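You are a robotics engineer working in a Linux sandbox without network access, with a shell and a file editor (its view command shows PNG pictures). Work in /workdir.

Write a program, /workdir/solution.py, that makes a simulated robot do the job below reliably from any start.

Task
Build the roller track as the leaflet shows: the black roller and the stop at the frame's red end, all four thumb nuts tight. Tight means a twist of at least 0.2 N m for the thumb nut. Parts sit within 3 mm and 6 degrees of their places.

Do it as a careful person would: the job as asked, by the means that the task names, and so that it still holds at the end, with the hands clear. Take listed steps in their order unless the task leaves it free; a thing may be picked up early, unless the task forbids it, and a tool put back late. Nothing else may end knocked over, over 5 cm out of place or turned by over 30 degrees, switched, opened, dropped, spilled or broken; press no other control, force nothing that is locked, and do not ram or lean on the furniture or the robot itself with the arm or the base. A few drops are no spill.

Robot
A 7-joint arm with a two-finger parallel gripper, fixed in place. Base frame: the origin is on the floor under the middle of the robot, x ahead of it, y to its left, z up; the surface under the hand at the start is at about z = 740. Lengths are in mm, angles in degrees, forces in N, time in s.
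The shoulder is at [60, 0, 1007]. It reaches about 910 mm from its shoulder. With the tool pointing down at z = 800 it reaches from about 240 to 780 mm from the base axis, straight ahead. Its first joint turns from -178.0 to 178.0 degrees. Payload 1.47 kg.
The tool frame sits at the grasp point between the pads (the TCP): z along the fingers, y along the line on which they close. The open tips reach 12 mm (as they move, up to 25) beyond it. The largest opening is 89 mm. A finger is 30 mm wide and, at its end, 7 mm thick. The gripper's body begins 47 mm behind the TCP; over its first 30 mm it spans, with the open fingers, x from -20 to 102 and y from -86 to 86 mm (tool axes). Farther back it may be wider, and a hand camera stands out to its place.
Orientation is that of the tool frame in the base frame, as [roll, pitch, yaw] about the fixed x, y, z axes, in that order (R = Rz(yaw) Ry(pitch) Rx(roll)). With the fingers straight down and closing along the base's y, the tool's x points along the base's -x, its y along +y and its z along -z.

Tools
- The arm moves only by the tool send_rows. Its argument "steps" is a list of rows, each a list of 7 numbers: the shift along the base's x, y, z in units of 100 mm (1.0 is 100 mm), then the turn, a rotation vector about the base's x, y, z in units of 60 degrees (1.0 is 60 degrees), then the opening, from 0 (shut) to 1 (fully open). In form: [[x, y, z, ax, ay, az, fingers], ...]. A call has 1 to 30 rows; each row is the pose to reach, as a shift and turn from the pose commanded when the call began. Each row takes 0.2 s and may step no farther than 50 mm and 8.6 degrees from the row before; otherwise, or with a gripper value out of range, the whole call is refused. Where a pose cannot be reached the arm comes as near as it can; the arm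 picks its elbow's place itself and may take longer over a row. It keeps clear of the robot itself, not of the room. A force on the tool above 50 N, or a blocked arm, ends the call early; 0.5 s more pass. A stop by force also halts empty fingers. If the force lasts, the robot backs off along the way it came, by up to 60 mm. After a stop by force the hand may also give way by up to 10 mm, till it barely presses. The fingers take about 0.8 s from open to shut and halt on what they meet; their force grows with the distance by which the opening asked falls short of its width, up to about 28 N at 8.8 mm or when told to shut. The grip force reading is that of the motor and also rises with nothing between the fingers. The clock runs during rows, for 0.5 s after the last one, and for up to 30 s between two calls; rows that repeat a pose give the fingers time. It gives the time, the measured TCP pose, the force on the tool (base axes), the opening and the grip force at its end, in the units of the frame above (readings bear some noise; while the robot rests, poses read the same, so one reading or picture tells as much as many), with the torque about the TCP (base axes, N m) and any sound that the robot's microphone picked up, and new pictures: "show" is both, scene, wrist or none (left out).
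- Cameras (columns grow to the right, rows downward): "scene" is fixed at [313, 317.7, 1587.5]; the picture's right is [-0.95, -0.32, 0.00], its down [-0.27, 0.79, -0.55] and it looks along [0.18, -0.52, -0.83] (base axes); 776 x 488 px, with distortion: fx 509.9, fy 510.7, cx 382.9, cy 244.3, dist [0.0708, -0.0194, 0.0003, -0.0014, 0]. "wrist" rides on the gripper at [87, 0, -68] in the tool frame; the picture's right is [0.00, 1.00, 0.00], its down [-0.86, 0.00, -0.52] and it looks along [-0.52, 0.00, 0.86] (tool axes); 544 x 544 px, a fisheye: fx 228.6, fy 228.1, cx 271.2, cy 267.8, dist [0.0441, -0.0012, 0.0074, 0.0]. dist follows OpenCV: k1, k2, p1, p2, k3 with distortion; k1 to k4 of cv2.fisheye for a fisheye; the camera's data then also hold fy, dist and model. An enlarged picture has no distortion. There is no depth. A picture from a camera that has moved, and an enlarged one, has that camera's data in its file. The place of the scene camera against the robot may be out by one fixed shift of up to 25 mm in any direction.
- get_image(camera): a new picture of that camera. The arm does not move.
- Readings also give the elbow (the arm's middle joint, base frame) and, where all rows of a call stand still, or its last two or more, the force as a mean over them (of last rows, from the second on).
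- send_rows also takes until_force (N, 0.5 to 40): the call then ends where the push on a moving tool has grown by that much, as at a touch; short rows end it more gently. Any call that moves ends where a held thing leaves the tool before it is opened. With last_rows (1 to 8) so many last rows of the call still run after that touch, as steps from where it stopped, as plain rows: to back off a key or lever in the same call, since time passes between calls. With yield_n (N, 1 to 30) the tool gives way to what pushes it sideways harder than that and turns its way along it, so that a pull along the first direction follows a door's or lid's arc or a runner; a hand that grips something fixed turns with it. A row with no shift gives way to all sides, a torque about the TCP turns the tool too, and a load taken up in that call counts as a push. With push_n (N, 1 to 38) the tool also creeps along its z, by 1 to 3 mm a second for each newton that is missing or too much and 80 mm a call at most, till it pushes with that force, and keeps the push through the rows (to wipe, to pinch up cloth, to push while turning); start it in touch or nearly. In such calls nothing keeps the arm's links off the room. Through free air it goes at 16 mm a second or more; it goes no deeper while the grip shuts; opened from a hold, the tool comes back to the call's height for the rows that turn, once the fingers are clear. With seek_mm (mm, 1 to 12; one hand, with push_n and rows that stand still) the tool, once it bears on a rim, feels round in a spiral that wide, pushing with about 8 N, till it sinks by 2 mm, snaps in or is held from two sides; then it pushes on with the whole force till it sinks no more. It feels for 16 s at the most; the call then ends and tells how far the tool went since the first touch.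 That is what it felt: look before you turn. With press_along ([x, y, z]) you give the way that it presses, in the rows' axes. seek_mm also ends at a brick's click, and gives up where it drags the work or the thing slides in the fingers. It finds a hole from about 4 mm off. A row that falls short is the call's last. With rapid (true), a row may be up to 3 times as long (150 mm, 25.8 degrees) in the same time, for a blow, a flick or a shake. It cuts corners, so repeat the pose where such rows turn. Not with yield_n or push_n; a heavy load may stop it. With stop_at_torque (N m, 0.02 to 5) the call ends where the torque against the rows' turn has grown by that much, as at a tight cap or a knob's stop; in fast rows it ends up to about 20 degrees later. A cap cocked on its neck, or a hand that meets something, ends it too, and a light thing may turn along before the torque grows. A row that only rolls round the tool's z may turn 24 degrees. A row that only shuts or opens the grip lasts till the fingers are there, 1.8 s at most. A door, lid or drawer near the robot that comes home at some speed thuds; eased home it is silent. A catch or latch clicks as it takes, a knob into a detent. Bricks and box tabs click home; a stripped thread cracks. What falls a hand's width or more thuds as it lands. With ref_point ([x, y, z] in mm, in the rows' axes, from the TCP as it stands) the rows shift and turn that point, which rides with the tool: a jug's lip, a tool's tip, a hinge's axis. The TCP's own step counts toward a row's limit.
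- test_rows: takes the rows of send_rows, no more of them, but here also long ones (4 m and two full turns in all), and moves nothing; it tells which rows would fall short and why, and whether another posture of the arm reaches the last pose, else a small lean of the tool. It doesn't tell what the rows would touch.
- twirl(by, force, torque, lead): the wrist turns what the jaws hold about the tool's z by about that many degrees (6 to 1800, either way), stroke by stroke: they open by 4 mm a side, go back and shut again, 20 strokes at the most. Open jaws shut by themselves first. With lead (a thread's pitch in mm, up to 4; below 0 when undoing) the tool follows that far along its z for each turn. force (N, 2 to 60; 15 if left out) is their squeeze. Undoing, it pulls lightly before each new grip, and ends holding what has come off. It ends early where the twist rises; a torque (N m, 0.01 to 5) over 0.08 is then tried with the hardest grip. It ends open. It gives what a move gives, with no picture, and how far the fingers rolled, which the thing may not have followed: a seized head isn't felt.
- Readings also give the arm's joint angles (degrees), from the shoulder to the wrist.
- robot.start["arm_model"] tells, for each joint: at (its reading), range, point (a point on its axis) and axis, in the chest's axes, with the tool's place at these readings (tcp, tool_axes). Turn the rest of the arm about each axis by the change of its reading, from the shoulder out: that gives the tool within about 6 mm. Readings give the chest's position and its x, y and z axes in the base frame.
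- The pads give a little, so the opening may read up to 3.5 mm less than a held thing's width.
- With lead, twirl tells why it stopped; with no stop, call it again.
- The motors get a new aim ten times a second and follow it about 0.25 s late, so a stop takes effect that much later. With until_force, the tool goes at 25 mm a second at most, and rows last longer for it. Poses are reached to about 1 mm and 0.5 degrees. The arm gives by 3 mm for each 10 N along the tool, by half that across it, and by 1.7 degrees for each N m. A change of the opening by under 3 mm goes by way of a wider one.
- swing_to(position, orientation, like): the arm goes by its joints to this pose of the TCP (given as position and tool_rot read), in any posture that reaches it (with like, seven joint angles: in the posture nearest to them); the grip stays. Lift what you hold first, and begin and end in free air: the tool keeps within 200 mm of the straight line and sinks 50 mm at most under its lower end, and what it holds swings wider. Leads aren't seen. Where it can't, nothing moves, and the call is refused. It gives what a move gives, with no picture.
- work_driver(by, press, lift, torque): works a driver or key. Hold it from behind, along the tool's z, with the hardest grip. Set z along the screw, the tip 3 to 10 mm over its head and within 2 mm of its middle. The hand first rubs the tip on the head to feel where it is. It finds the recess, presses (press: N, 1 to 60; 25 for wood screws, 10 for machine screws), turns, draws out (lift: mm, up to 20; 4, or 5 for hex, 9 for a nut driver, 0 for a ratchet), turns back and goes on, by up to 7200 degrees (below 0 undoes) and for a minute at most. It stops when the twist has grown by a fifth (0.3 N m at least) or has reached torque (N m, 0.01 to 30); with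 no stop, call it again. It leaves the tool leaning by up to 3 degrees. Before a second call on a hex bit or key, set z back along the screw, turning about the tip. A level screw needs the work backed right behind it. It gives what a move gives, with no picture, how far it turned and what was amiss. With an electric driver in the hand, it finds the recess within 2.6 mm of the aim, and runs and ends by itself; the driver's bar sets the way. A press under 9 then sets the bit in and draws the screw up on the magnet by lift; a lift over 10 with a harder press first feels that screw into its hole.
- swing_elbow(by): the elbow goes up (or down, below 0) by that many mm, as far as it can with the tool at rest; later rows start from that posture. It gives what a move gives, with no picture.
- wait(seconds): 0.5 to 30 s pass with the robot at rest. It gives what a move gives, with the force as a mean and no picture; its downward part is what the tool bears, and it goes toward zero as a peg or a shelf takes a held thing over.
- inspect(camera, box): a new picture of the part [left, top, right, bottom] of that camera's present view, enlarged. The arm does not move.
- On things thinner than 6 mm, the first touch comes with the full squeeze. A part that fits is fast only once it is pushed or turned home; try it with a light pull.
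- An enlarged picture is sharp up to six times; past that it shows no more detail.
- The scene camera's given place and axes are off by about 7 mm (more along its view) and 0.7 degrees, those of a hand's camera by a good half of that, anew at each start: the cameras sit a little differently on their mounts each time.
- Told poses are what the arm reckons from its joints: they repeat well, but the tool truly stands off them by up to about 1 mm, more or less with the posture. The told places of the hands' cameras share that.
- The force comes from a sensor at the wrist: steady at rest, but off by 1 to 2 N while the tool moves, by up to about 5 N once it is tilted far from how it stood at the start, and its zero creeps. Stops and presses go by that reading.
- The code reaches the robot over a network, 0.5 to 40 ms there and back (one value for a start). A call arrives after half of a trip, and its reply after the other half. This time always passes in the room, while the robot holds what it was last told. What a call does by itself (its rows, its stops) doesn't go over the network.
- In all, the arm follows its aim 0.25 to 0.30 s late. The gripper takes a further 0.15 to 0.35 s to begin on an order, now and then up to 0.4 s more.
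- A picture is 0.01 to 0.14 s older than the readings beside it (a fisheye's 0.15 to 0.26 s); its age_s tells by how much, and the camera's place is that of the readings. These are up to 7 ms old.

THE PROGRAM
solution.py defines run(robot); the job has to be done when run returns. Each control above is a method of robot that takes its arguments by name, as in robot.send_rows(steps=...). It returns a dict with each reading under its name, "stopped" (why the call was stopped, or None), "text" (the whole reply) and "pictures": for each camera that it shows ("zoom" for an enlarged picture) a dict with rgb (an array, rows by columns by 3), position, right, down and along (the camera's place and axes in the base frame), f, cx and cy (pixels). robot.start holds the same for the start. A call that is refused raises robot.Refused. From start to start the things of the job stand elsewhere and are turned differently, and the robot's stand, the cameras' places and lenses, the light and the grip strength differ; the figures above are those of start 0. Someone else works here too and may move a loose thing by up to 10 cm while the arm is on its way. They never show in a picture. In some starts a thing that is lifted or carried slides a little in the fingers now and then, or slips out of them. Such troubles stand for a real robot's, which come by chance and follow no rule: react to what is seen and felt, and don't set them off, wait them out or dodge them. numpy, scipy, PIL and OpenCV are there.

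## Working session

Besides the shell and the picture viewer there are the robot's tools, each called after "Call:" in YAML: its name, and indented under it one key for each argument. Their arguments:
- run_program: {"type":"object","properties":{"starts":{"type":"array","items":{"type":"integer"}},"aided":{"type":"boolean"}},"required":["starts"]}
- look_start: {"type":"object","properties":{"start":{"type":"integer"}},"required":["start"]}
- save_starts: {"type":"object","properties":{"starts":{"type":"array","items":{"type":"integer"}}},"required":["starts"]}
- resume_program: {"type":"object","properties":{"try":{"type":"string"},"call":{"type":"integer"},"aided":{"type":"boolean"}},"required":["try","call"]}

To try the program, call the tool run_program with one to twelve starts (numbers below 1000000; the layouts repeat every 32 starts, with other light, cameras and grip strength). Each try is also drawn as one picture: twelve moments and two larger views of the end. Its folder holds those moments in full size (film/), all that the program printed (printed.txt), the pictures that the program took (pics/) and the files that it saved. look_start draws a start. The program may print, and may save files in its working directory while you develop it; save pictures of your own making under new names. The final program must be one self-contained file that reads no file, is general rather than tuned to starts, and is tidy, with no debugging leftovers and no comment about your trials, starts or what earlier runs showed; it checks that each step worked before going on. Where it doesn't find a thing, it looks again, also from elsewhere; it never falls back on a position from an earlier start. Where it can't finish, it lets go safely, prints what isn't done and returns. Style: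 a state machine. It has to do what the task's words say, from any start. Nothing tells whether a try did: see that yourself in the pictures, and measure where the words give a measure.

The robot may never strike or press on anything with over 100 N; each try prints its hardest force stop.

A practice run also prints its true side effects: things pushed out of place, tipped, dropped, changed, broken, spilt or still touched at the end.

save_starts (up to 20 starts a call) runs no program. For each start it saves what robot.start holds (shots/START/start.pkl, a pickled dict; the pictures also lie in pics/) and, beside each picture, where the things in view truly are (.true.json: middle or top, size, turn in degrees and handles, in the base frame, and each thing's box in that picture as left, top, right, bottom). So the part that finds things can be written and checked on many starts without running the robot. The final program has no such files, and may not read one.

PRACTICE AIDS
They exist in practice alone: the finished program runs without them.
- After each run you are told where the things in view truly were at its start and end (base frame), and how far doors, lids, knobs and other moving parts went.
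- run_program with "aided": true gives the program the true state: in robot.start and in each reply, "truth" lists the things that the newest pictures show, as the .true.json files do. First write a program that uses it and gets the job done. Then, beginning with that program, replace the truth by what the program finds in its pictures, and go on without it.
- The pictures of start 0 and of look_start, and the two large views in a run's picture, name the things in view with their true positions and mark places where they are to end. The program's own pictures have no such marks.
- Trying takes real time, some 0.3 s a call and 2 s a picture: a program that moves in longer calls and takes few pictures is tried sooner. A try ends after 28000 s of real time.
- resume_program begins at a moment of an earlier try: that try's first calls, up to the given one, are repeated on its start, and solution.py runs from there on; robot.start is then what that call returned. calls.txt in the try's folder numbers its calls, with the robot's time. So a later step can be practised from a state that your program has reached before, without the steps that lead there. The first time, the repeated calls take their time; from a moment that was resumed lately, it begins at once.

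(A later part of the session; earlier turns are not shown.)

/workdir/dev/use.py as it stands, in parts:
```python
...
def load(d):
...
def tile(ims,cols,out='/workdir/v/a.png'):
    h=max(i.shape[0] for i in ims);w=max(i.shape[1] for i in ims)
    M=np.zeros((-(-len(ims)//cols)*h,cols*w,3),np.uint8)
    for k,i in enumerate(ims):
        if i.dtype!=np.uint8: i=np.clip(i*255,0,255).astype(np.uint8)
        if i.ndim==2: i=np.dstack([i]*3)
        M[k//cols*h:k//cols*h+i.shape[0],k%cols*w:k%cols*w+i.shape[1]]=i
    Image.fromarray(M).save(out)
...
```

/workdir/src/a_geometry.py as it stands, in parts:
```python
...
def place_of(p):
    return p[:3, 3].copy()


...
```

View /workdir/runs/008_start7/film.png

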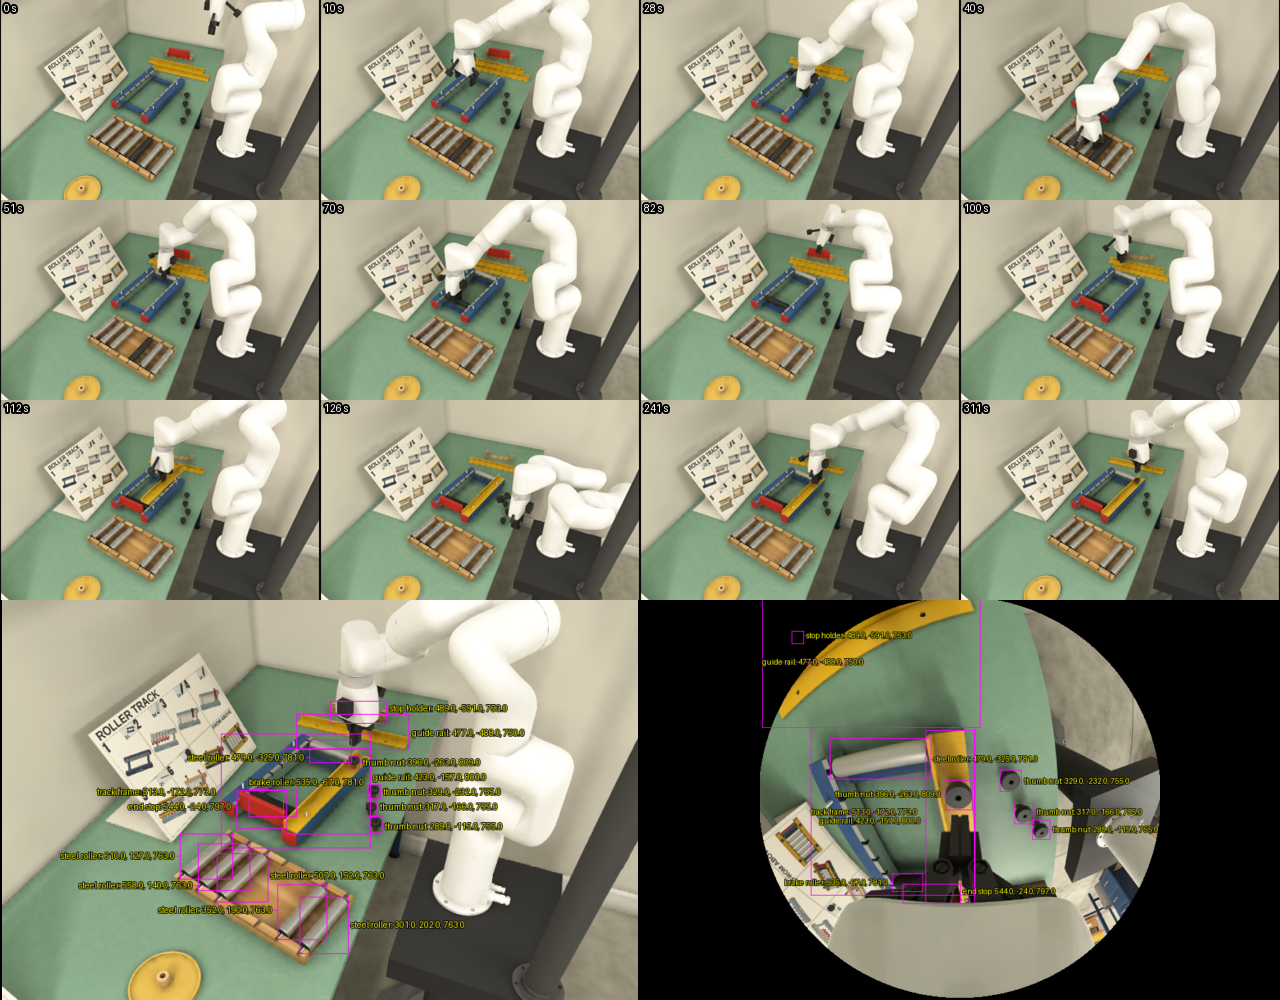

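```bash
cd /workdir; sed -n '443,700p' solution.py | cut -c1-260; ls runs/008_start7 runs/008_start7/pics | head -150 | tr '\n' ' '
```

```text
import numpy as np, pickle, cv2, time
from scipy.spatial.transform import Rotation as Rot
S=np.array([60,0,1007.])
def Rof(rpy): return Rot.from_euler('xyz', rpy, degrees=True).as_matrix()
def rv(v): return Rot.from_rotvec(np.radians(v)).as_matrix()
def rvof(R): return np.degrees(Rot.from_matrix(R).as_rotvec())
D0=np.diag([1.,-1,-1])
def down(yaw, tilt=0, side=0):
    return rv([0,0,yaw])@rv([side,-tilt,0])@D0
def split(R):
    z=R[:,2]; a=np.cross([0,0,-1.],z); s=np.linalg.norm(a)
    t=a/s*np.degrees(np.arctan2(s,-z[2])) if s>1e-9 else np.zeros(3)
    x=rv(-t)@R[:,0]; yaw=np.degrees(np.arctan2(x[1],x[0])); t=rv([0,0,-yaw])@t
    return yaw,-t[1],t[0]

def az(p): return np.degrees(np.arctan2(p[1],p[0]-60))
def ax(yaw):
    a=np.radians(yaw); return np.array([np.cos(a),np.sin(a),0]),np.array([-np.sin(a),np.cos(a),0])
def need(p,R):
    z=R[:,2]; c=p-246.8*z-S; a=c@z; return np.hypot(a,np.sqrt(c@c-a*a)-76)
def project0(pic,P):
    d=np.atleast_2d(P)-pic['position']
    x,y,z=d@pic['right'],d@pic['down'],d@pic['along']
    if pic.get('model')=='fisheye':
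        r=np.hypot(x,y)+1e-9; t=np.arctan2(r,z); k=pic['dist']
        td=t*(1+k[0]*t**2+k[1]*t**4+k[2]*t**6+k[3]*t**8)
        return np.c_[pic['f']*td*x/r+pic['cx'],pic['fy']*td*y/r+pic['cy']]
    return np.c_[pic['f']*x/z+pic['cx'],pic.get('fy',pic['f'])*y/z+pic['cy']]
class Bot:
    def __init__(s,robot):
        s.r=robot; s.last=robot.start; s.open=1.0; s.log=[]; s.T={}; s.note(robot.start); s.cp,s.cR=s.p,s.R; s.t0=time.time()
    def note(s,r):
        for t in r.get('truth') or []:
            L=s.T.setdefault(t['name'],[])
            if not any(np.linalg.norm(np.subtract(t['centre'],u['centre']))<3 for u in L): L.append(t)
    @property
    def p(s): return np.array(s.last['position'])
    @property
    def R(s): return Rof(s.last['tool_rot'])
    def say(s,tag=''):
        l=s.last
        print(file=LOG,*[tag,'t',l['time'],'rt %.0f'%(time.time()-s.t0),l['position'],l['tool_rot'],'e',np.round(s.p-s.cp,1),np.round(rvof(s.R@s.cR.T),1),'F',l['contact_force'],'T',l['torque'],'w',l['width'],l['grip_force'],'q',np.round(l['joint angles']).asty
    def path(s,poses,**kw):
        while poses:
            part,poses=poses[:30],poses[30:]
            rows=[];prev=np.zeros(3)
            for p,R in part:
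                w=rvof(R@s.cR.T); n=np.linalg.norm(w)
                if n>1 and np.linalg.norm(w-w/n*360-prev)<np.linalg.norm(w-prev): w=w-w/n*360
                prev=w; rows.append([float(a) for a in (*((p-s.cp)/100),*(w/60),s.open)])
            s.last=s.r.send_rows(steps=rows,**kw); s.note(s.last)
            if s.last['stopped']: s.cp,s.cR=s.p,s.R; break
            s.cp,s.cR=part[-1]
        return s.last
    def line(s,p=None,R=None,op=None,step=45,astep=7.5,hold=0,**kw):
        p=s.cp if p is None else np.array(p,float); R=s.cR if R is None else R
        if op is not None: s.open=op
        d=p-s.cp; w=rvof(R@s.cR.T)
        n=int(max(1,np.ceil(np.linalg.norm(d)/step),np.ceil(np.linalg.norm(w)/astep)))
        P=[(s.cp+d*k/n,rv(w*k/n)@s.cR) for k in range(1,n+1)]
        return s.path(P+[P[-1]]*hold,**kw)
    def go(s,p,R,op=None,hold=0,**kw):
        if op is not None: s.open=op
        def par(p,R):
            y,t,u=split(R); return np.array([az(p),np.hypot(p[0]-60,p[1]),p[2],wrap(y-az(p)),t,u])
        def pose(v): return np.array([60,0,v[2]])+ax(v[0])[0]*v[1],down(v[0]+v[3],v[4],v[5])
        a,b=par(s.cp,s.cR),par(np.array(p,float),R)
        n=1
        while True:
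            P=[pose(a+(b-a)*k/n) for k in range(n+1)]
            if all(np.linalg.norm(u[0]-v[0])<48 and np.linalg.norm(rvof(u[1]@v[1].T))<7.5 for u,v in zip(P,P[1:])): break
            n+=1
        return s.path(P[1:]+[P[-1]]*hold,**kw)
    def swing(s,p,R,like=None):
        kw={} if like is None else dict(like=[float(a) for a in like])
        s.last=s.r.swing_to(position=[float(a) for a in p],orientation=[float(a) for a in Rot.from_matrix(R).as_euler('xyz',degrees=True)],**kw)
        s.cp,s.cR=np.array(p,float),R
    def pic(s,tag=''):
        r=s.r.get_image(camera='wrist'); s.wr=r['pictures']['wrist']; s.note(r)
        s.log.append((tag,s.wr,s.p,s.R,r.get('truth'),s.last['width'])); s.say('pic '+tag); return s.wr
    def zoom(s,P,half,tag=''):
        pic=dict(s.r.start['pictures']['wrist'])
        R=s.R; pic['position']=s.p+R@[87,0,-68]; pic['right']=R@[0,1,0]; pic['down']=R@[-.857,0,-.515]; pic['along']=R@[-.515,0,.857]
        u,v=project0(pic,np.array(P,float))[0]
        r=s.r.inspect(camera='wrist',box=[int(max(0,u-half)),int(max(0,v-half)),int(min(544,u+half)),int(min(544,v+half))])
        z=r['pictures']['zoom']
        s.log.append((tag,z,s.p,s.R,r.get('truth'),s.last['width'])); return z
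    def save(s): pickle.dump((s.log,s.T),open('log.pkl','wb'))
LOG=open('log.txt','w')
def run(robot):
    b=Bot(robot); b.say('start')
    def P(*a): print(*a,file=LOG,flush=True)
    f=b.T['track frame'][0]; c=np.array([*f['centre'][:2],0.]); a=az(c)
    ex,ey=ax(f['yaw']); out=ey if ey@(c-S)>0 else -ey; yo=heading(out)
    b.line([*b.p[:2],1110])
    b.swing(np.array([60,0,1130.])+ax(a)[0]*(np.hypot(c[0]-60,c[1])-90),down(a,25),[a,0,0,100,0,100,0]); b.line(hold=1); b.pic('survey')
    tc=table_colour(b.wr['rgb']); V=[]; m=np.zeros(6)
    def look(tag): 
        b.pic(tag); return View(b.wr,tc,m,pose(b.p,b.R),b.last['width'])
    for yaw,off,z,t in ((yo,out*10,920,0),(yo+80,ax(yo+80)[0]*60-out*30,900,0),(yo-80,ax(yo-80)[0]*60-out*30,900,0),(yo,out*20,900,30)):
        b.go(c+off+[0,0,z],down(yaw,t),hold=2); V.append(look('cal')); b.zoom(c+[0,0,790],140,'cal')
    m,F,q=calibrate(V,flat_pose(*(c-ex*3)[:2],740,f['yaw'])); P('cal',m,place_of(F),yaw_of(F),q)
    W=lambda x,y,z: apply(F,[x,y,z]); so=np.sign(out@ey); fy=yaw_of(F); yo=fy+90*so
    b.go(W(130,so*10,120),down(yo),hold=2); look('frame'); b.zoom(W(130,so*96,50),60,'frame'); b.zoom(W(130,-so*80,40),40,'frame')
    b.go(W(-130,so*10,120),down(yo),hold=2); look('frame'); b.zoom(W(-130,so*96,50),60,'frame'); b.zoom(W(-130,-so*80,40),40,'frame')
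    b.go(W(0,-so*96,100),down(yo),op=0,hold=3); b.line(W(0,-so*96,79)); b.line(W(0,-so*96,65),step=1,until_force=3); b.say('touch frame')
    b.line(W(0,-so*96,100)); b.line(W(0,0,100)); b.line(W(0,0,29)); b.line(W(0,0,15),step=1,until_force=3); b.say('touch table'); b.line(W(0,0,150),op=0.45)
    def scene(Pt,half=40):
        p=robot.start['pictures']['scene']; u,v=project0(p,Pt)[0]
        r=robot.inspect(camera='scene',box=[int(u-half*1.6),int(v-half),int(u+half*1.6),int(v+half)]); P([(t['name'],t['centre'],t['yaw'],t['tilt']) for t in r['truth'] if np.linalg.norm(np.subtract(t['centre'],Pt))<120])
    # rollers
    for k,ro in ((0,b.T['steel roller'][2]),(6,b.T['brake roller'][0])):
        rc=np.array([*ro['centre'][:2],0.]); y=min((ro['yaw']+90,ro['yaw']-90),key=lambda y:abs(wrap(y-az(rc))))
        b.go(rc+[0,0,900],down(y),op=0.45,hold=2); look('rack'); b.zoom(rc+[0,0,760],130,'rack')
        b.line(rc+[0,0,820],hold=2); look('rack'); b.zoom(rc+ax(y)[0]*70+[0,0,760],70,'rack')
        b.line(rc+[0,0,778]); b.line(op=0,hold=1); b.say('grip'); b.line(rc+[0,0,860],hold=2); look('held'); b.zoom(b.p+ax(y)[0]*70-[0,0,15],60,'held')
        x=SLOT_X[k]
        b.go(W(x,0,120),down(yo)); b.line(W(x,0,86),hold=2); look('hover'); b.zoom(b.p+out*70-[0,0,15],70,'hover')
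        b.line(W(x,0,48),step=2,until_force=5); b.say('inserted'); b.line(op=0.38,hold=3); b.say('open'); b.line(W(x,0,120),hold=2); look('placed'); scene(W(x,0,50))
    # stop
    st=b.T['end stop'][0]; sc=np.array([*st['centre'][:2],0.]); y=min((st['yaw']+90,st['yaw']-90),key=lambda y:abs(wrap(y-az(sc))))
    b.go(W(0,0,170),down(yo)); b.go(sc+[0,0,880]-ax(az(sc))[0]*70,down(az(sc),20),hold=2); look('stop'); b.zoom(sc+[0,0,775],120,'stop')
    b.go(sc+[0,0,860],down(y,15),hold=2); look('stop'); b.zoom(sc+[0,0,775]+ax(y)[0]*60,70,'stop')
    b.line(sc+[0,0,803]); b.line(op=0,hold=1); b.say('grip'); b.line(sc+[0,0,900]-ax(az(sc))[0]*0,hold=2); look('held'); b.zoom(b.p+ax(y)[0]*70-[0,0,15],80,'held')
    b.go(W(154,0,160),down(yo,15)); b.line(W(154,0,116),hold=2); look('hover'); b.zoom(b.p+out*70-[0,0,25],80,'hover')
    b.line(W(154,0,76),step=2,until_force=5); b.say('inserted'); b.line(op=0.25,hold=3); b.line(W(154,0,160),hold=2); look('placed'); scene(W(154,0,50))
    # rail
    g=min(b.T['guide rail'],key=lambda g:radius(vec(*g['centre']))); gc=np.array([*g['centre'][:2],0.]); y=g['yaw']; gx,gy=ax(y)
    b.go(gc+[0,0,900],down(y),op=0.25,hold=2); look('rail'); b.zoom(gc+[0,0,745]+gx*100,100,'rail')
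    b.go(gc+[0,0,850]+gx*100+gy*40,down(y+50),hold=2); look('rail'); b.zoom(gc+[0,0,745]+gx*130,80,'rail')
    b.go(gc+[0,0,820]+gx*150,down(y),hold=2); look('rail'); b.zoom(gc+[0,0,745]+gx*150,60,'rail')
    b.go(gc+[0,0,820]-gy*17,down(y),hold=2); look('rail')
    b.line(gc+[0,0,771]-gy*17); b.line(op=0,hold=1); b.say('grip'); b.line(b.cp+[0,0,120],hold=2); look('held')
    r=robot.wait(seconds=1); P(r['mean force'],r['torque'])
    # lip on the tool's +y side; near beam: lip must point outward
    yr=yo+90
    b.go(W(0,-so*75,160),down(yr)); b.line(W(0,-so*75,108),hold=2); look('hover'); b.zoom(b.p+ax(yr)[0]*110-[0,0,30],80,'hover')
    b.line(W(0,-so*75,75),step=2,until_force=5); b.say('inserted'); b.line(op=0.15,hold=3); b.line(W(0,-so*75,160),hold=2); look('placed'); scene(W(0,-so*75,50),60)
    # nut
    n=b.T['thumb nut'][0]; nc=np.array([*n['centre'][:2],0.])
    b.go(nc+[0,0,900],down(yo),op=0.5); b.line(nc+[0,0,830],hold=2); look('nut'); b.zoom(nc+[0,0,755],40,'nut')
    b.line(nc+[0,0,800]-out*70,hold=2); look('nut'); b.zoom(nc+[0,0,755],50,'nut')
    b.line(nc+[0,0,800]); b.line(nc+[0,0,777],hold=2); look('nut');  b.zoom(nc+[0,0,755],45,'nut'); b.line(op=0,hold=1); b.say('grip'); b.line(b.cp+[0,0,120],hold=2); look('held'); b.zoom(b.p-[0,0,20],45,'held'); scene(b.p,25)
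    sx=-110
    b.go(W(sx,-so*96,140),down(yo)); b.line(W(sx,-so*96,111),hold=2); look('hover'); b.zoom(b.p-[0,0,35],45,'hover')
    b.line(W(sx,-so*96,85),step=1,until_force=4); b.say('on stud'); scene(b.p,25)
    for i in range(3):
        b.last=robot.twirl(by=720,force=15,torque=0.3,lead=1.0); b.cp,b.cR=b.p,b.R; P(b.last['text']); P(b.last.keys()); scene(b.p,25)
    b.line(b.cp+[0,0,60],hold=2); look('done')
    b.save()
runs/008_start7: calls.txt film film.png log.pkl log.txt pics printed.txt solution.py  runs/008_start7/pics: 000_scene.json 000_scene.png 000_wrist.json 000_wrist.png 005_wrist.json 005_wrist.png 007_wrist.json 007_wrist.png 008_zoom.json 008_zoom.png 011_wrist.json 011_wrist.png 012_zoom.json 012_zoom.png 015_wrist.json 015_wrist.png 016_zoom.json 016_zoom.png 018_wrist.json 018_wrist.png 019_zoom.json 019_zoom.png 022_wrist.json 022_wrist.png 023_zoom.json 023_zoom.png 024_zoom.json 024_zoom.png 026_wrist.json 026_wrist.png 027_zoom.json 027_zoom.png 028_zoom.json 028_zoom.png 040_wrist.json 040_wrist.png 041_zoom.json 041_zoom.png 043_wrist.json 043_wrist.png 044_zoom.json 044_zoom.png 049_wrist.json 049_wrist.png 050_zoom.json 050_zoom.png 054_wrist.json 054_wrist.png 055_zoom.json 055_zoom.png 060_wrist.json 060_wrist.png 061_zoom.json 061_zoom.png 064_wrist.json 064_wrist.png 065_zoom.json 065_zoom.png 067_wrist.json 067_wrist.png 068_zoom.json 068_zoom.png 073_wrist.json 073_wrist.png 074_zoom.json 074_zoom.png 077_wrist.json 077_wrist.png 078_zoom.json 078_zoom.png 083_wrist.json 083_wrist.png 084_zoom.json 084_zoom.png 088_wrist.json 088_wrist.png 089_zoom.json 089_zoom.png 091_wrist.json 091_wrist.png 092_zoom.json 092_zoom.png 097_wrist.json 097_wrist.png 098_zoom.json 098_zoom.png 102_wrist.json 102_wrist.png 103_zoom.json 103_zoom.png 108_wrist.json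 108_wrist.png 109_zoom.json 109_zoom.png 111_wrist.json 111_wrist.png 112_zoom.json 112_zoom.png 115_wrist.json 115_wrist.png 116_zoom.json 116_zoom.png 118_wrist.json 118_wrist.png 119_zoom.json 119_zoom.png 121_wrist.json 121_wrist.png 126_wrist.json 126_wrist.png 131_wrist.json 131_wrist.png 132_zoom.json 132_zoom.png 137_wrist.json 137_wrist.png 138_zoom.json 138_zoom.png 141_wrist.json 141_wrist.png 142_zoom.json 142_zoom.png 145_wrist.json 145_wrist.png 146_zoom.json 146_zoom.png 149_wrist.json 149_wrist.png 150_zoom.json 150_zoom.png 153_wrist.json 153_wrist.png 154_zoom.json 154_zoom.png 155_zoom.json 155_zoom.png 159_wrist.json 159_wrist.png 160_zoom.json 
```

```bash
cd /workdir; cat > /tmp/a.py <<'E'
exec(open('/workdir/dev/use.py').read())
V,T=load('008_start7')
for i,v in enumerate(V): print(i,v.tag,v.picture['rgb'].shape,v.picture.get('model'),place_of(v.tool),v.width)
E
python3 /tmp/a.py; grep -n twirl runs/008_start7/calls.txt; tail -5 runs/008_start7/calls.txt | cut -c1-300
```

```text
0 survey (544, 544, 3) fisheye [ 429.2 -140.5 1130. ] 89.0
1 cal (544, 544, 3) fisheye [ 522.6 -174.   920.1] 89.0
2 cal (544, 544, 3) None [ 522.6 -174.   920.1] 89.0
3 cal (544, 544, 3) fisheye [ 506.2 -110.1  899.8] 89.0
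4 cal (544, 544, 3) None [ 506.2 -110.1  899.8] 89.0
5 cal (544, 544, 3) fisheye [ 482.1 -225.6  899.8] 89.0
6 cal (544, 544, 3) None [ 482.1 -225.6  899.8] 89.0
7 cal (544, 544, 3) fisheye [ 532.2 -176.8  900.1] 89.0
8 cal (544, 544, 3) None [ 532.2 -176.8  900.1] 89.0
9 frame (544, 544, 3) fisheye [548.8 -50.8 860.5] 89.0
10 frame (544, 544, 3) None [548.8 -50.8 860.5] 89.0
11 frame (544, 544, 3) None [548.8 -50.8 860.5] 89.0
12 frame (544, 544, 3) fisheye [ 493.9 -304.6  860.2] 89.0
13 frame (544, 544, 3) None [ 493.9 -304.6  860.2] 89.0
14 frame (544, 544, 3) None [ 493.9 -304.6  860.2] 89.0
15 rack (544, 544, 3) fisheye [455.4 165.1 900. ] 40.0
16 rack (544, 544, 3) None [455.4 165.1 900. ] 40.0
17 rack (544, 544, 3) fisheye [454.4 165.3 819.4] 40.0
18 rack (544, 544, 3) None [454.4 165.3 819.4] 40.0
19 held (544, 544, 3) fisheye [454.7 165.3 859.6] 27.5
20 held (544, 544, 3) None [454.7 165.3 859.6] 27.5
21 hover (544, 544, 3) fisheye [ 479.6 -326.3  826.1] 27.5
22 hover (544, 544, 3) None [ 479.6 -326.3  826.1] 27.5
23 placed (544, 544, 3) fisheye [ 478.6 -327.1  860. ] 33.6
24 rack (544, 544, 3) fisheye [403.3 176.1 899.9] 39.7
25 rack (544, 544, 3) None [403.3 176.1 899.9] 39.7
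26 rack (544, 544, 3) fisheye [402.7 176.3 819.4] 39.7
27 rack (544, 544, 3) None [402.7 176.3 819.4] 39.7
28 held (544, 544, 3) fisheye [403.1 176.8 859.8] 27.5
29 held (544, 544, 3) None [403.1 176.8 859.8] 27.5
30 hover (544, 544, 3) fisheye [533.9 -68.6 826.1] 27.5
31 hover (544, 544, 3) None [533.9 -68.6 826.1] 27.5
32 placed (544, 544, 3) fisheye [534.7 -68.7 860. ] 33.6
33 stop (544, 544, 3) fisheye [ 448.2 -535.4  880.2] 33.6
34 stop (544, 544, 3) None [ 448.2 -535.4  880.2] 33.6
35 stop (544, 544, 3) fisheye [ 489.2 -591.2  860.2] 33.6
36 stop (544, 544, 3) None [ 489.2 -591.2  860.2] 33.6
37 held (544, 544, 3) fisheye [ 489.7 -591.   899.9] 12.2
38 held (544, 544, 3) None [ 489.7 -591.   899.9] 12.2
39 hover (544, 544, 3) fisheye [543.7 -25.9 856.3] 12.2
40 hover (544, 544, 3) None [543.7 -25.9 856.3] 12.2
41 placed (544, 544, 3) fisheye [543.8 -25.5 900.2] 22.1
42 rail (544, 544, 3) fisheye [ 433.6 -429.8  899.8] 22.1
43 rail (544, 544, 3) None [ 433.6 -429.8  899.8] 22.1
44 rail (544, 544, 3) fisheye [ 533.5 -389.9  849.8] 22.1
45 rail (544, 544, 3) None [ 533.5 -389.9  849.8] 22.1
46 rail (544, 544, 3) fisheye [ 583.5 -430.   820.2] 22.1
47 rail (544, 544, 3) None [ 583.5 -430.   820.2] 22.1
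48 rail (544, 544, 3) fisheye [ 433.1 -446.2  819.9] 22.1
49 held (544, 544, 3) fisheye [ 433.3 -447.   890.9] 3.8
50 hover (544, 544, 3) fisheye [ 438.3 -160.9  848.2] 3.8
51 hover (544, 544, 3) None [ 438.3 -160.9  848.2] 3.8
52 placed (544, 544, 3) fisheye [ 437.6 -159.5  899.9] 12.8
53 nut (544, 544, 3) fisheye [291.1 -48.8 829.7] 44.8
54 nut (544, 544, 3) None [291.1 -48.8 829.7] 44.8
55 nut (544, 544, 3) fisheye [223.5 -34.3 799.9] 44.8
56 nut (544, 544, 3) None [223.5 -34.3 799.9] 44.8
57 nut (544, 544, 3) fisheye [291.6 -48.9 777.2] 44.8
58 nut (544, 544, 3) None [291.6 -48.9 777.2] 44.8
59 held (544, 544, 3) fisheye [291.8 -48.6 896.9] 26.9
60 held (544, 544, 3) None [291.8 -48.6 896.9] 26.9
61 hover (544, 544, 3) fisheye [ 394.5 -262.8  851. ] 26.9
62 hover (544, 544, 3) None [ 394.5 -262.8  851. ] 26.9
63 done (544, 544, 3) fisheye [ 395.7 -262.3  895.4] 0.0
141:141 188.8 s twirl
143:143 240.7 s twirl
145:145 309.9 s twirl
144 240.7 s inspect
145 309.9 s twirl
146 309.9 s inspect
147 311.3 s send_rows
148 311.3 s get_image
```

```bash
cd /workdir; cat > /tmp/a.py <<'E'
exec(open('/workdir/dev/use.py').read())
V,T=load('008_start7')
tile([V[i].picture['rgb'] for i in (15,17,18,21,22,23,30,31,32)],3,'/workdir/v/a.png')
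tile([V[i].picture['rgb'] for i in (33,34,35,36,37,38,39,40,41)],3,'/workdir/v/b.png')
E
python3 /tmp/a.py
```

```text
(no output)
```

View /workdir/v/a.png

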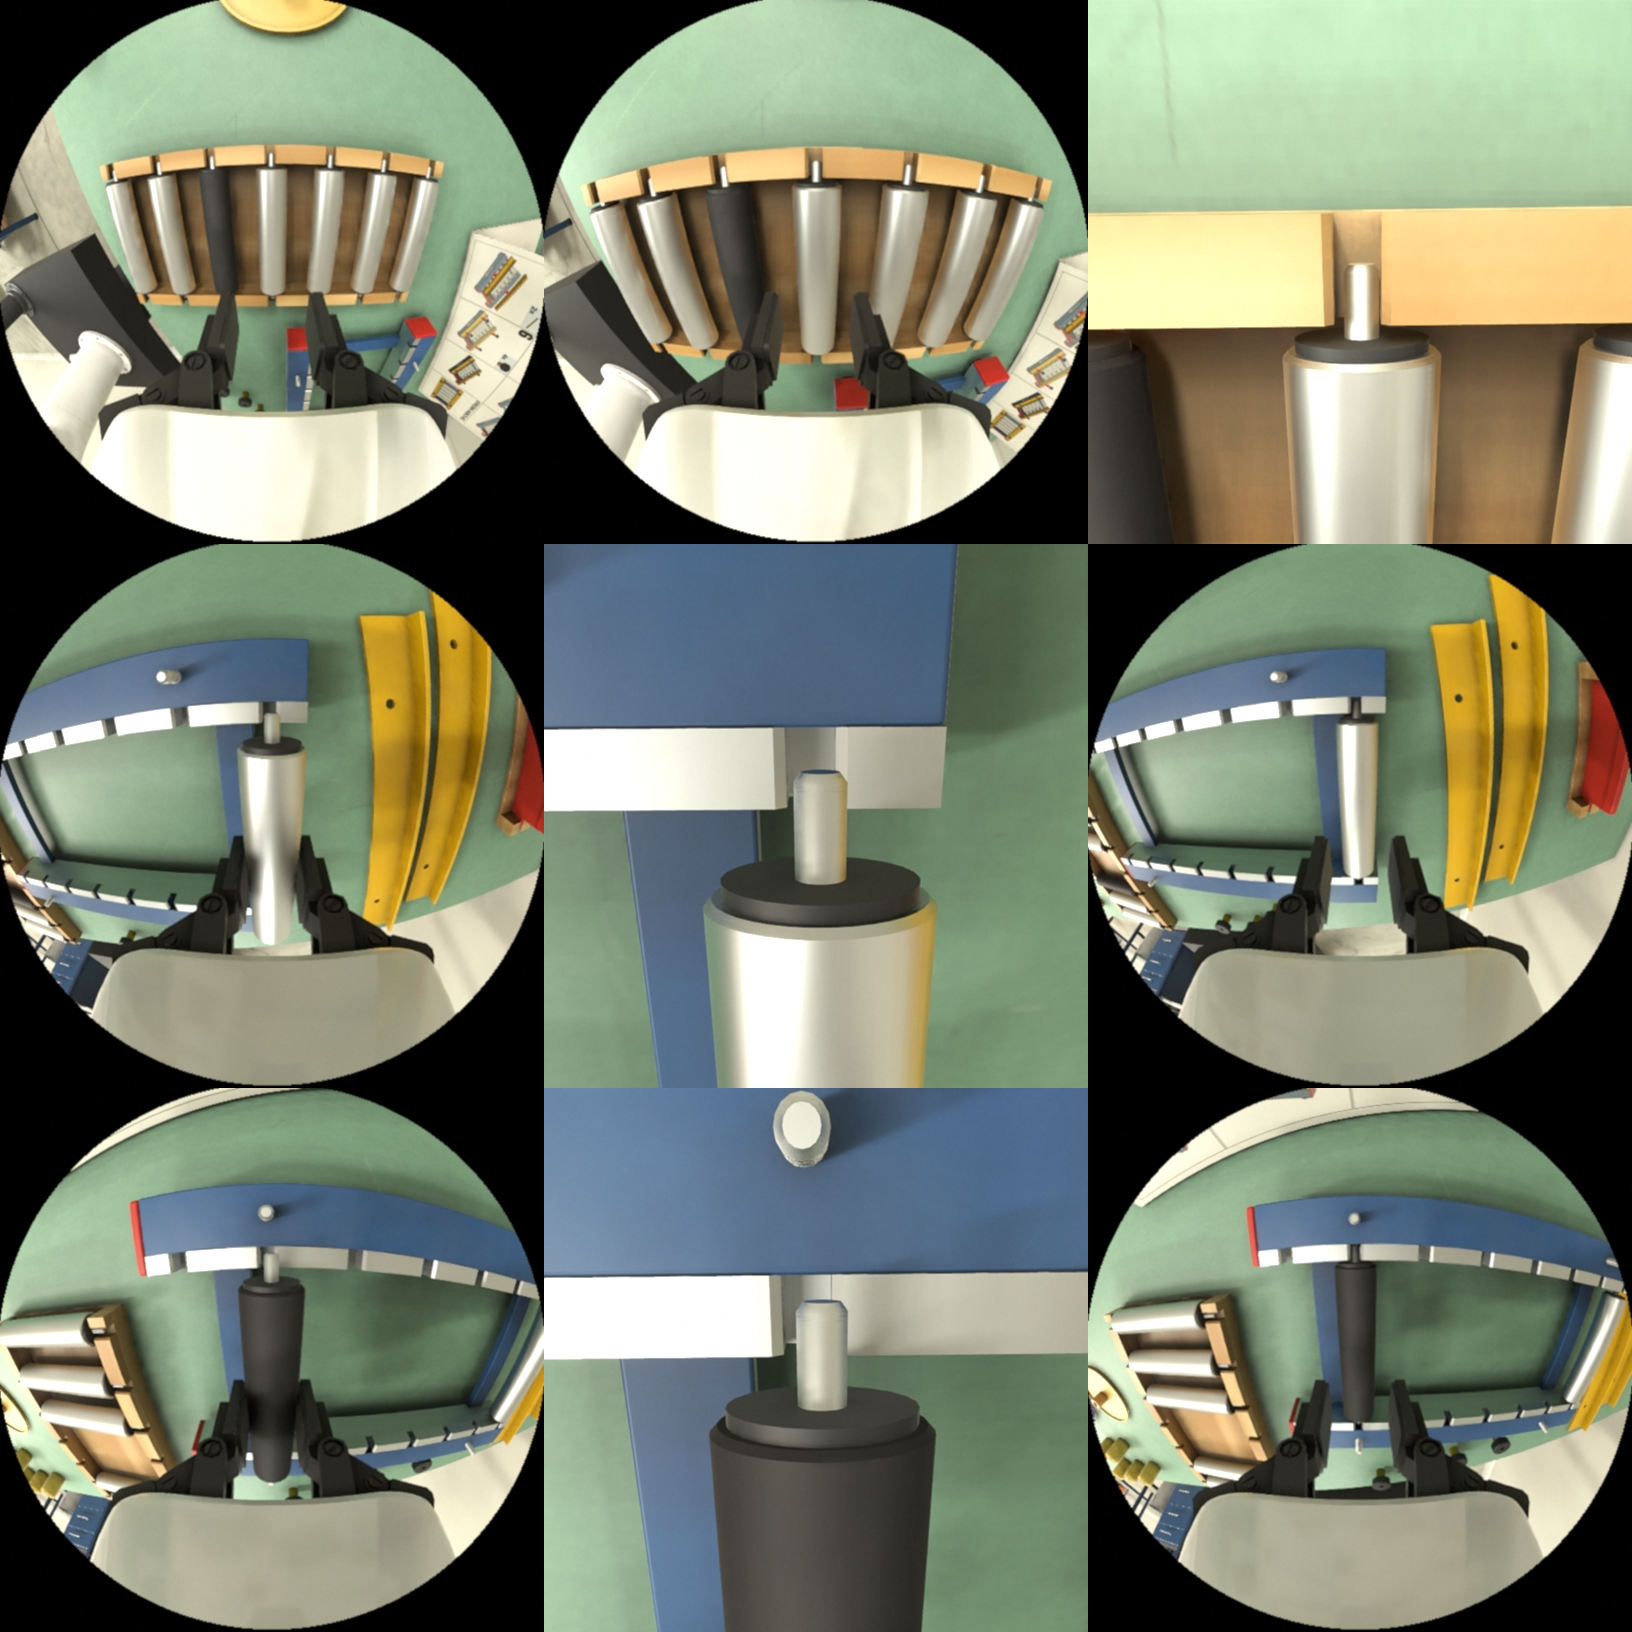

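View /workdir/v/b.png

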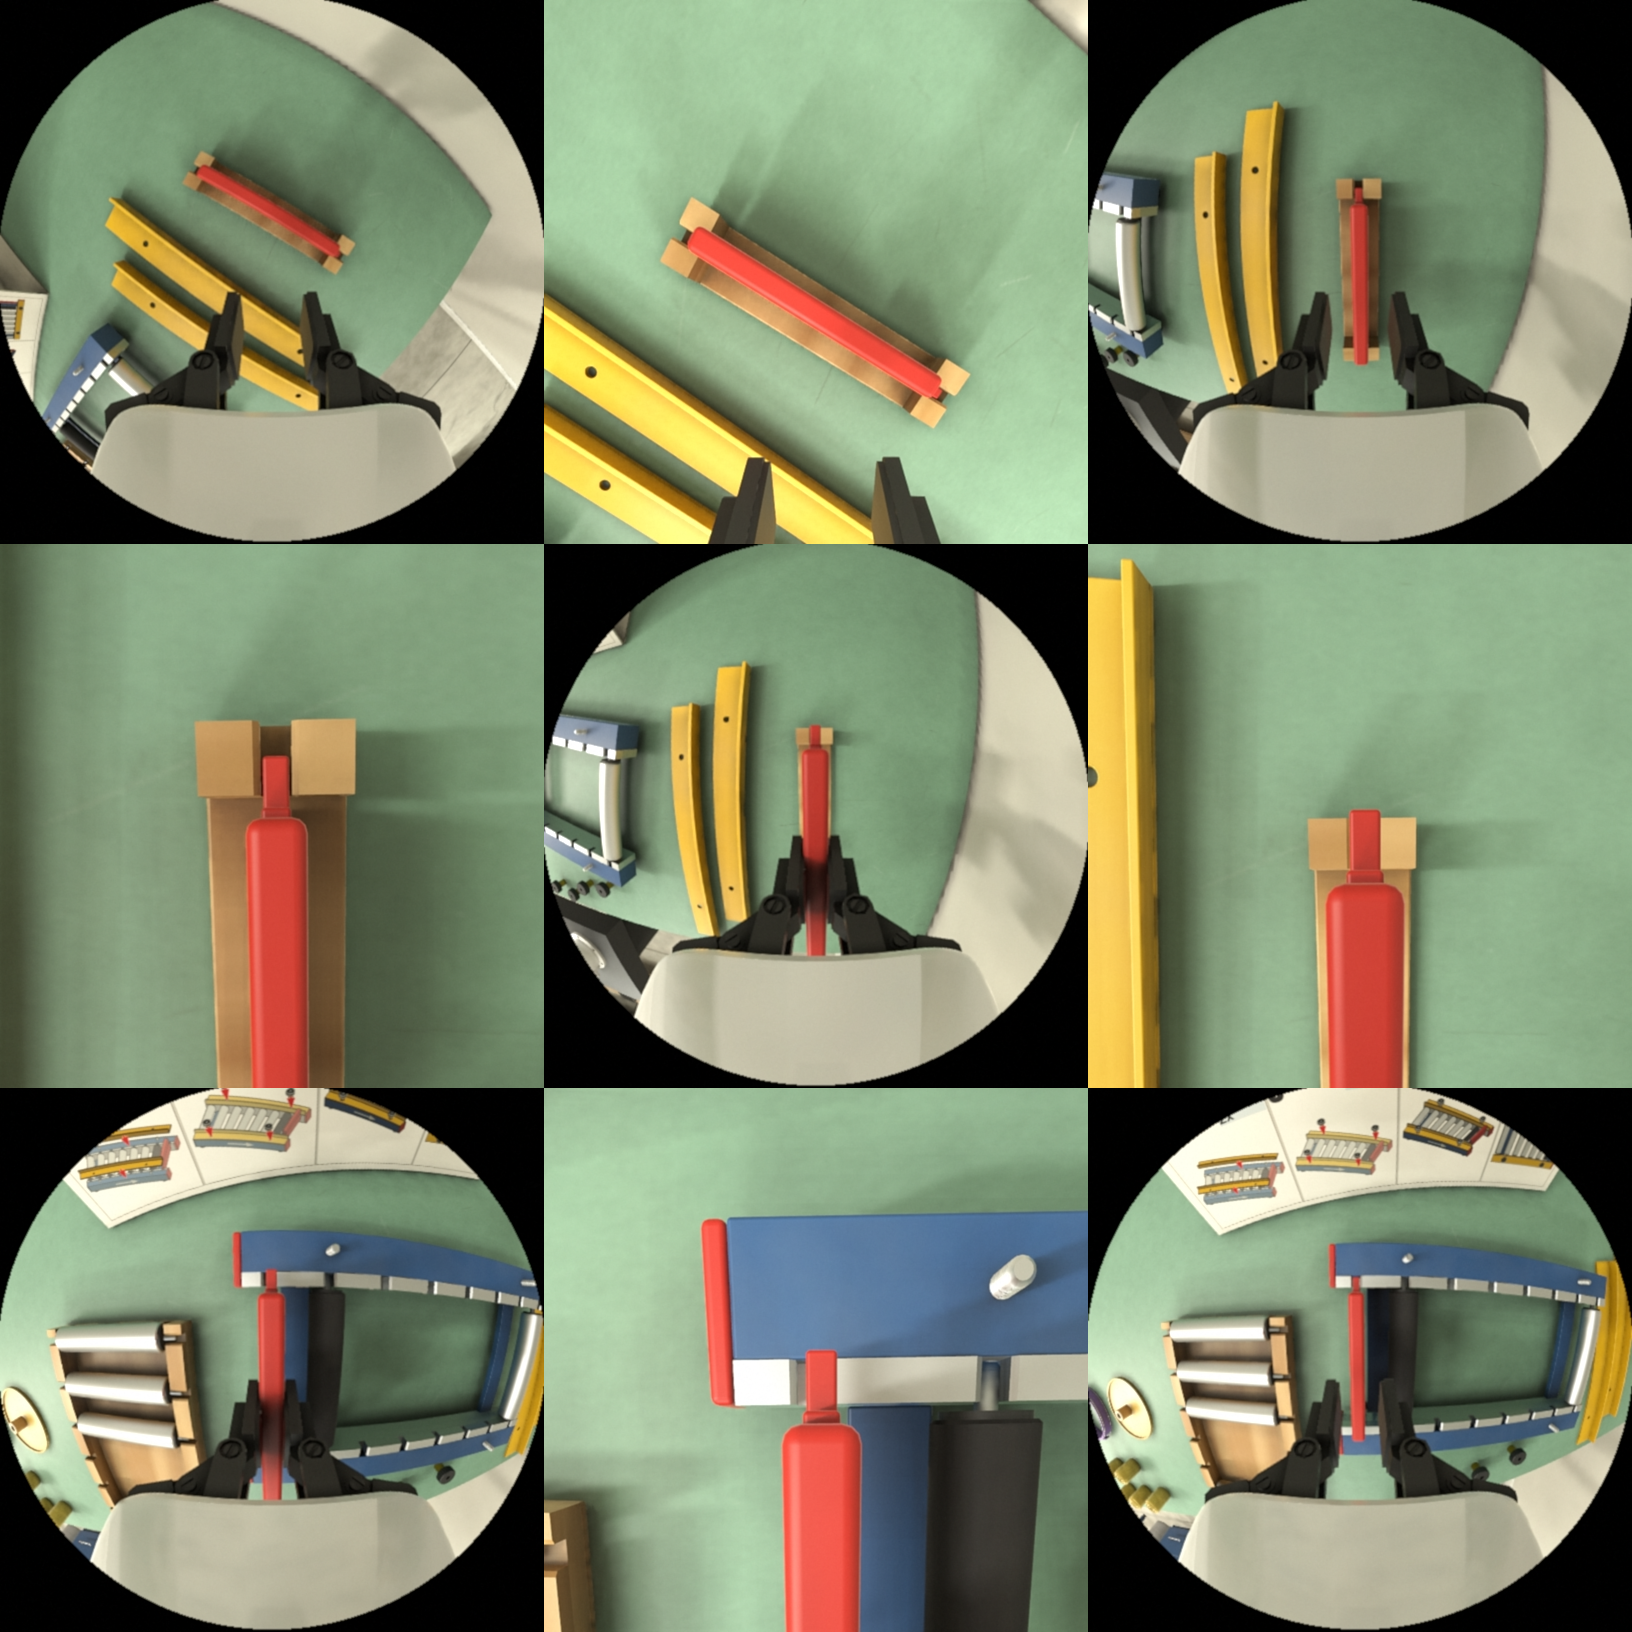

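```bash
cd /workdir; cat > /tmp/a.py <<'E'
exec(open('/workdir/dev/use.py').read())
V,T=load('008_start7')
tile([V[i].picture['rgb'] for i in (42,45,47,48,49,50,51,52,63)],3,'/workdir/v/a.png')
tile([V[i].picture['rgb'] for i in (53,54,56,57,58,59,60,61,62)],3,'/workdir/v/b.png')
E
python3 /tmp/a.py
```

```text
(no output)
```

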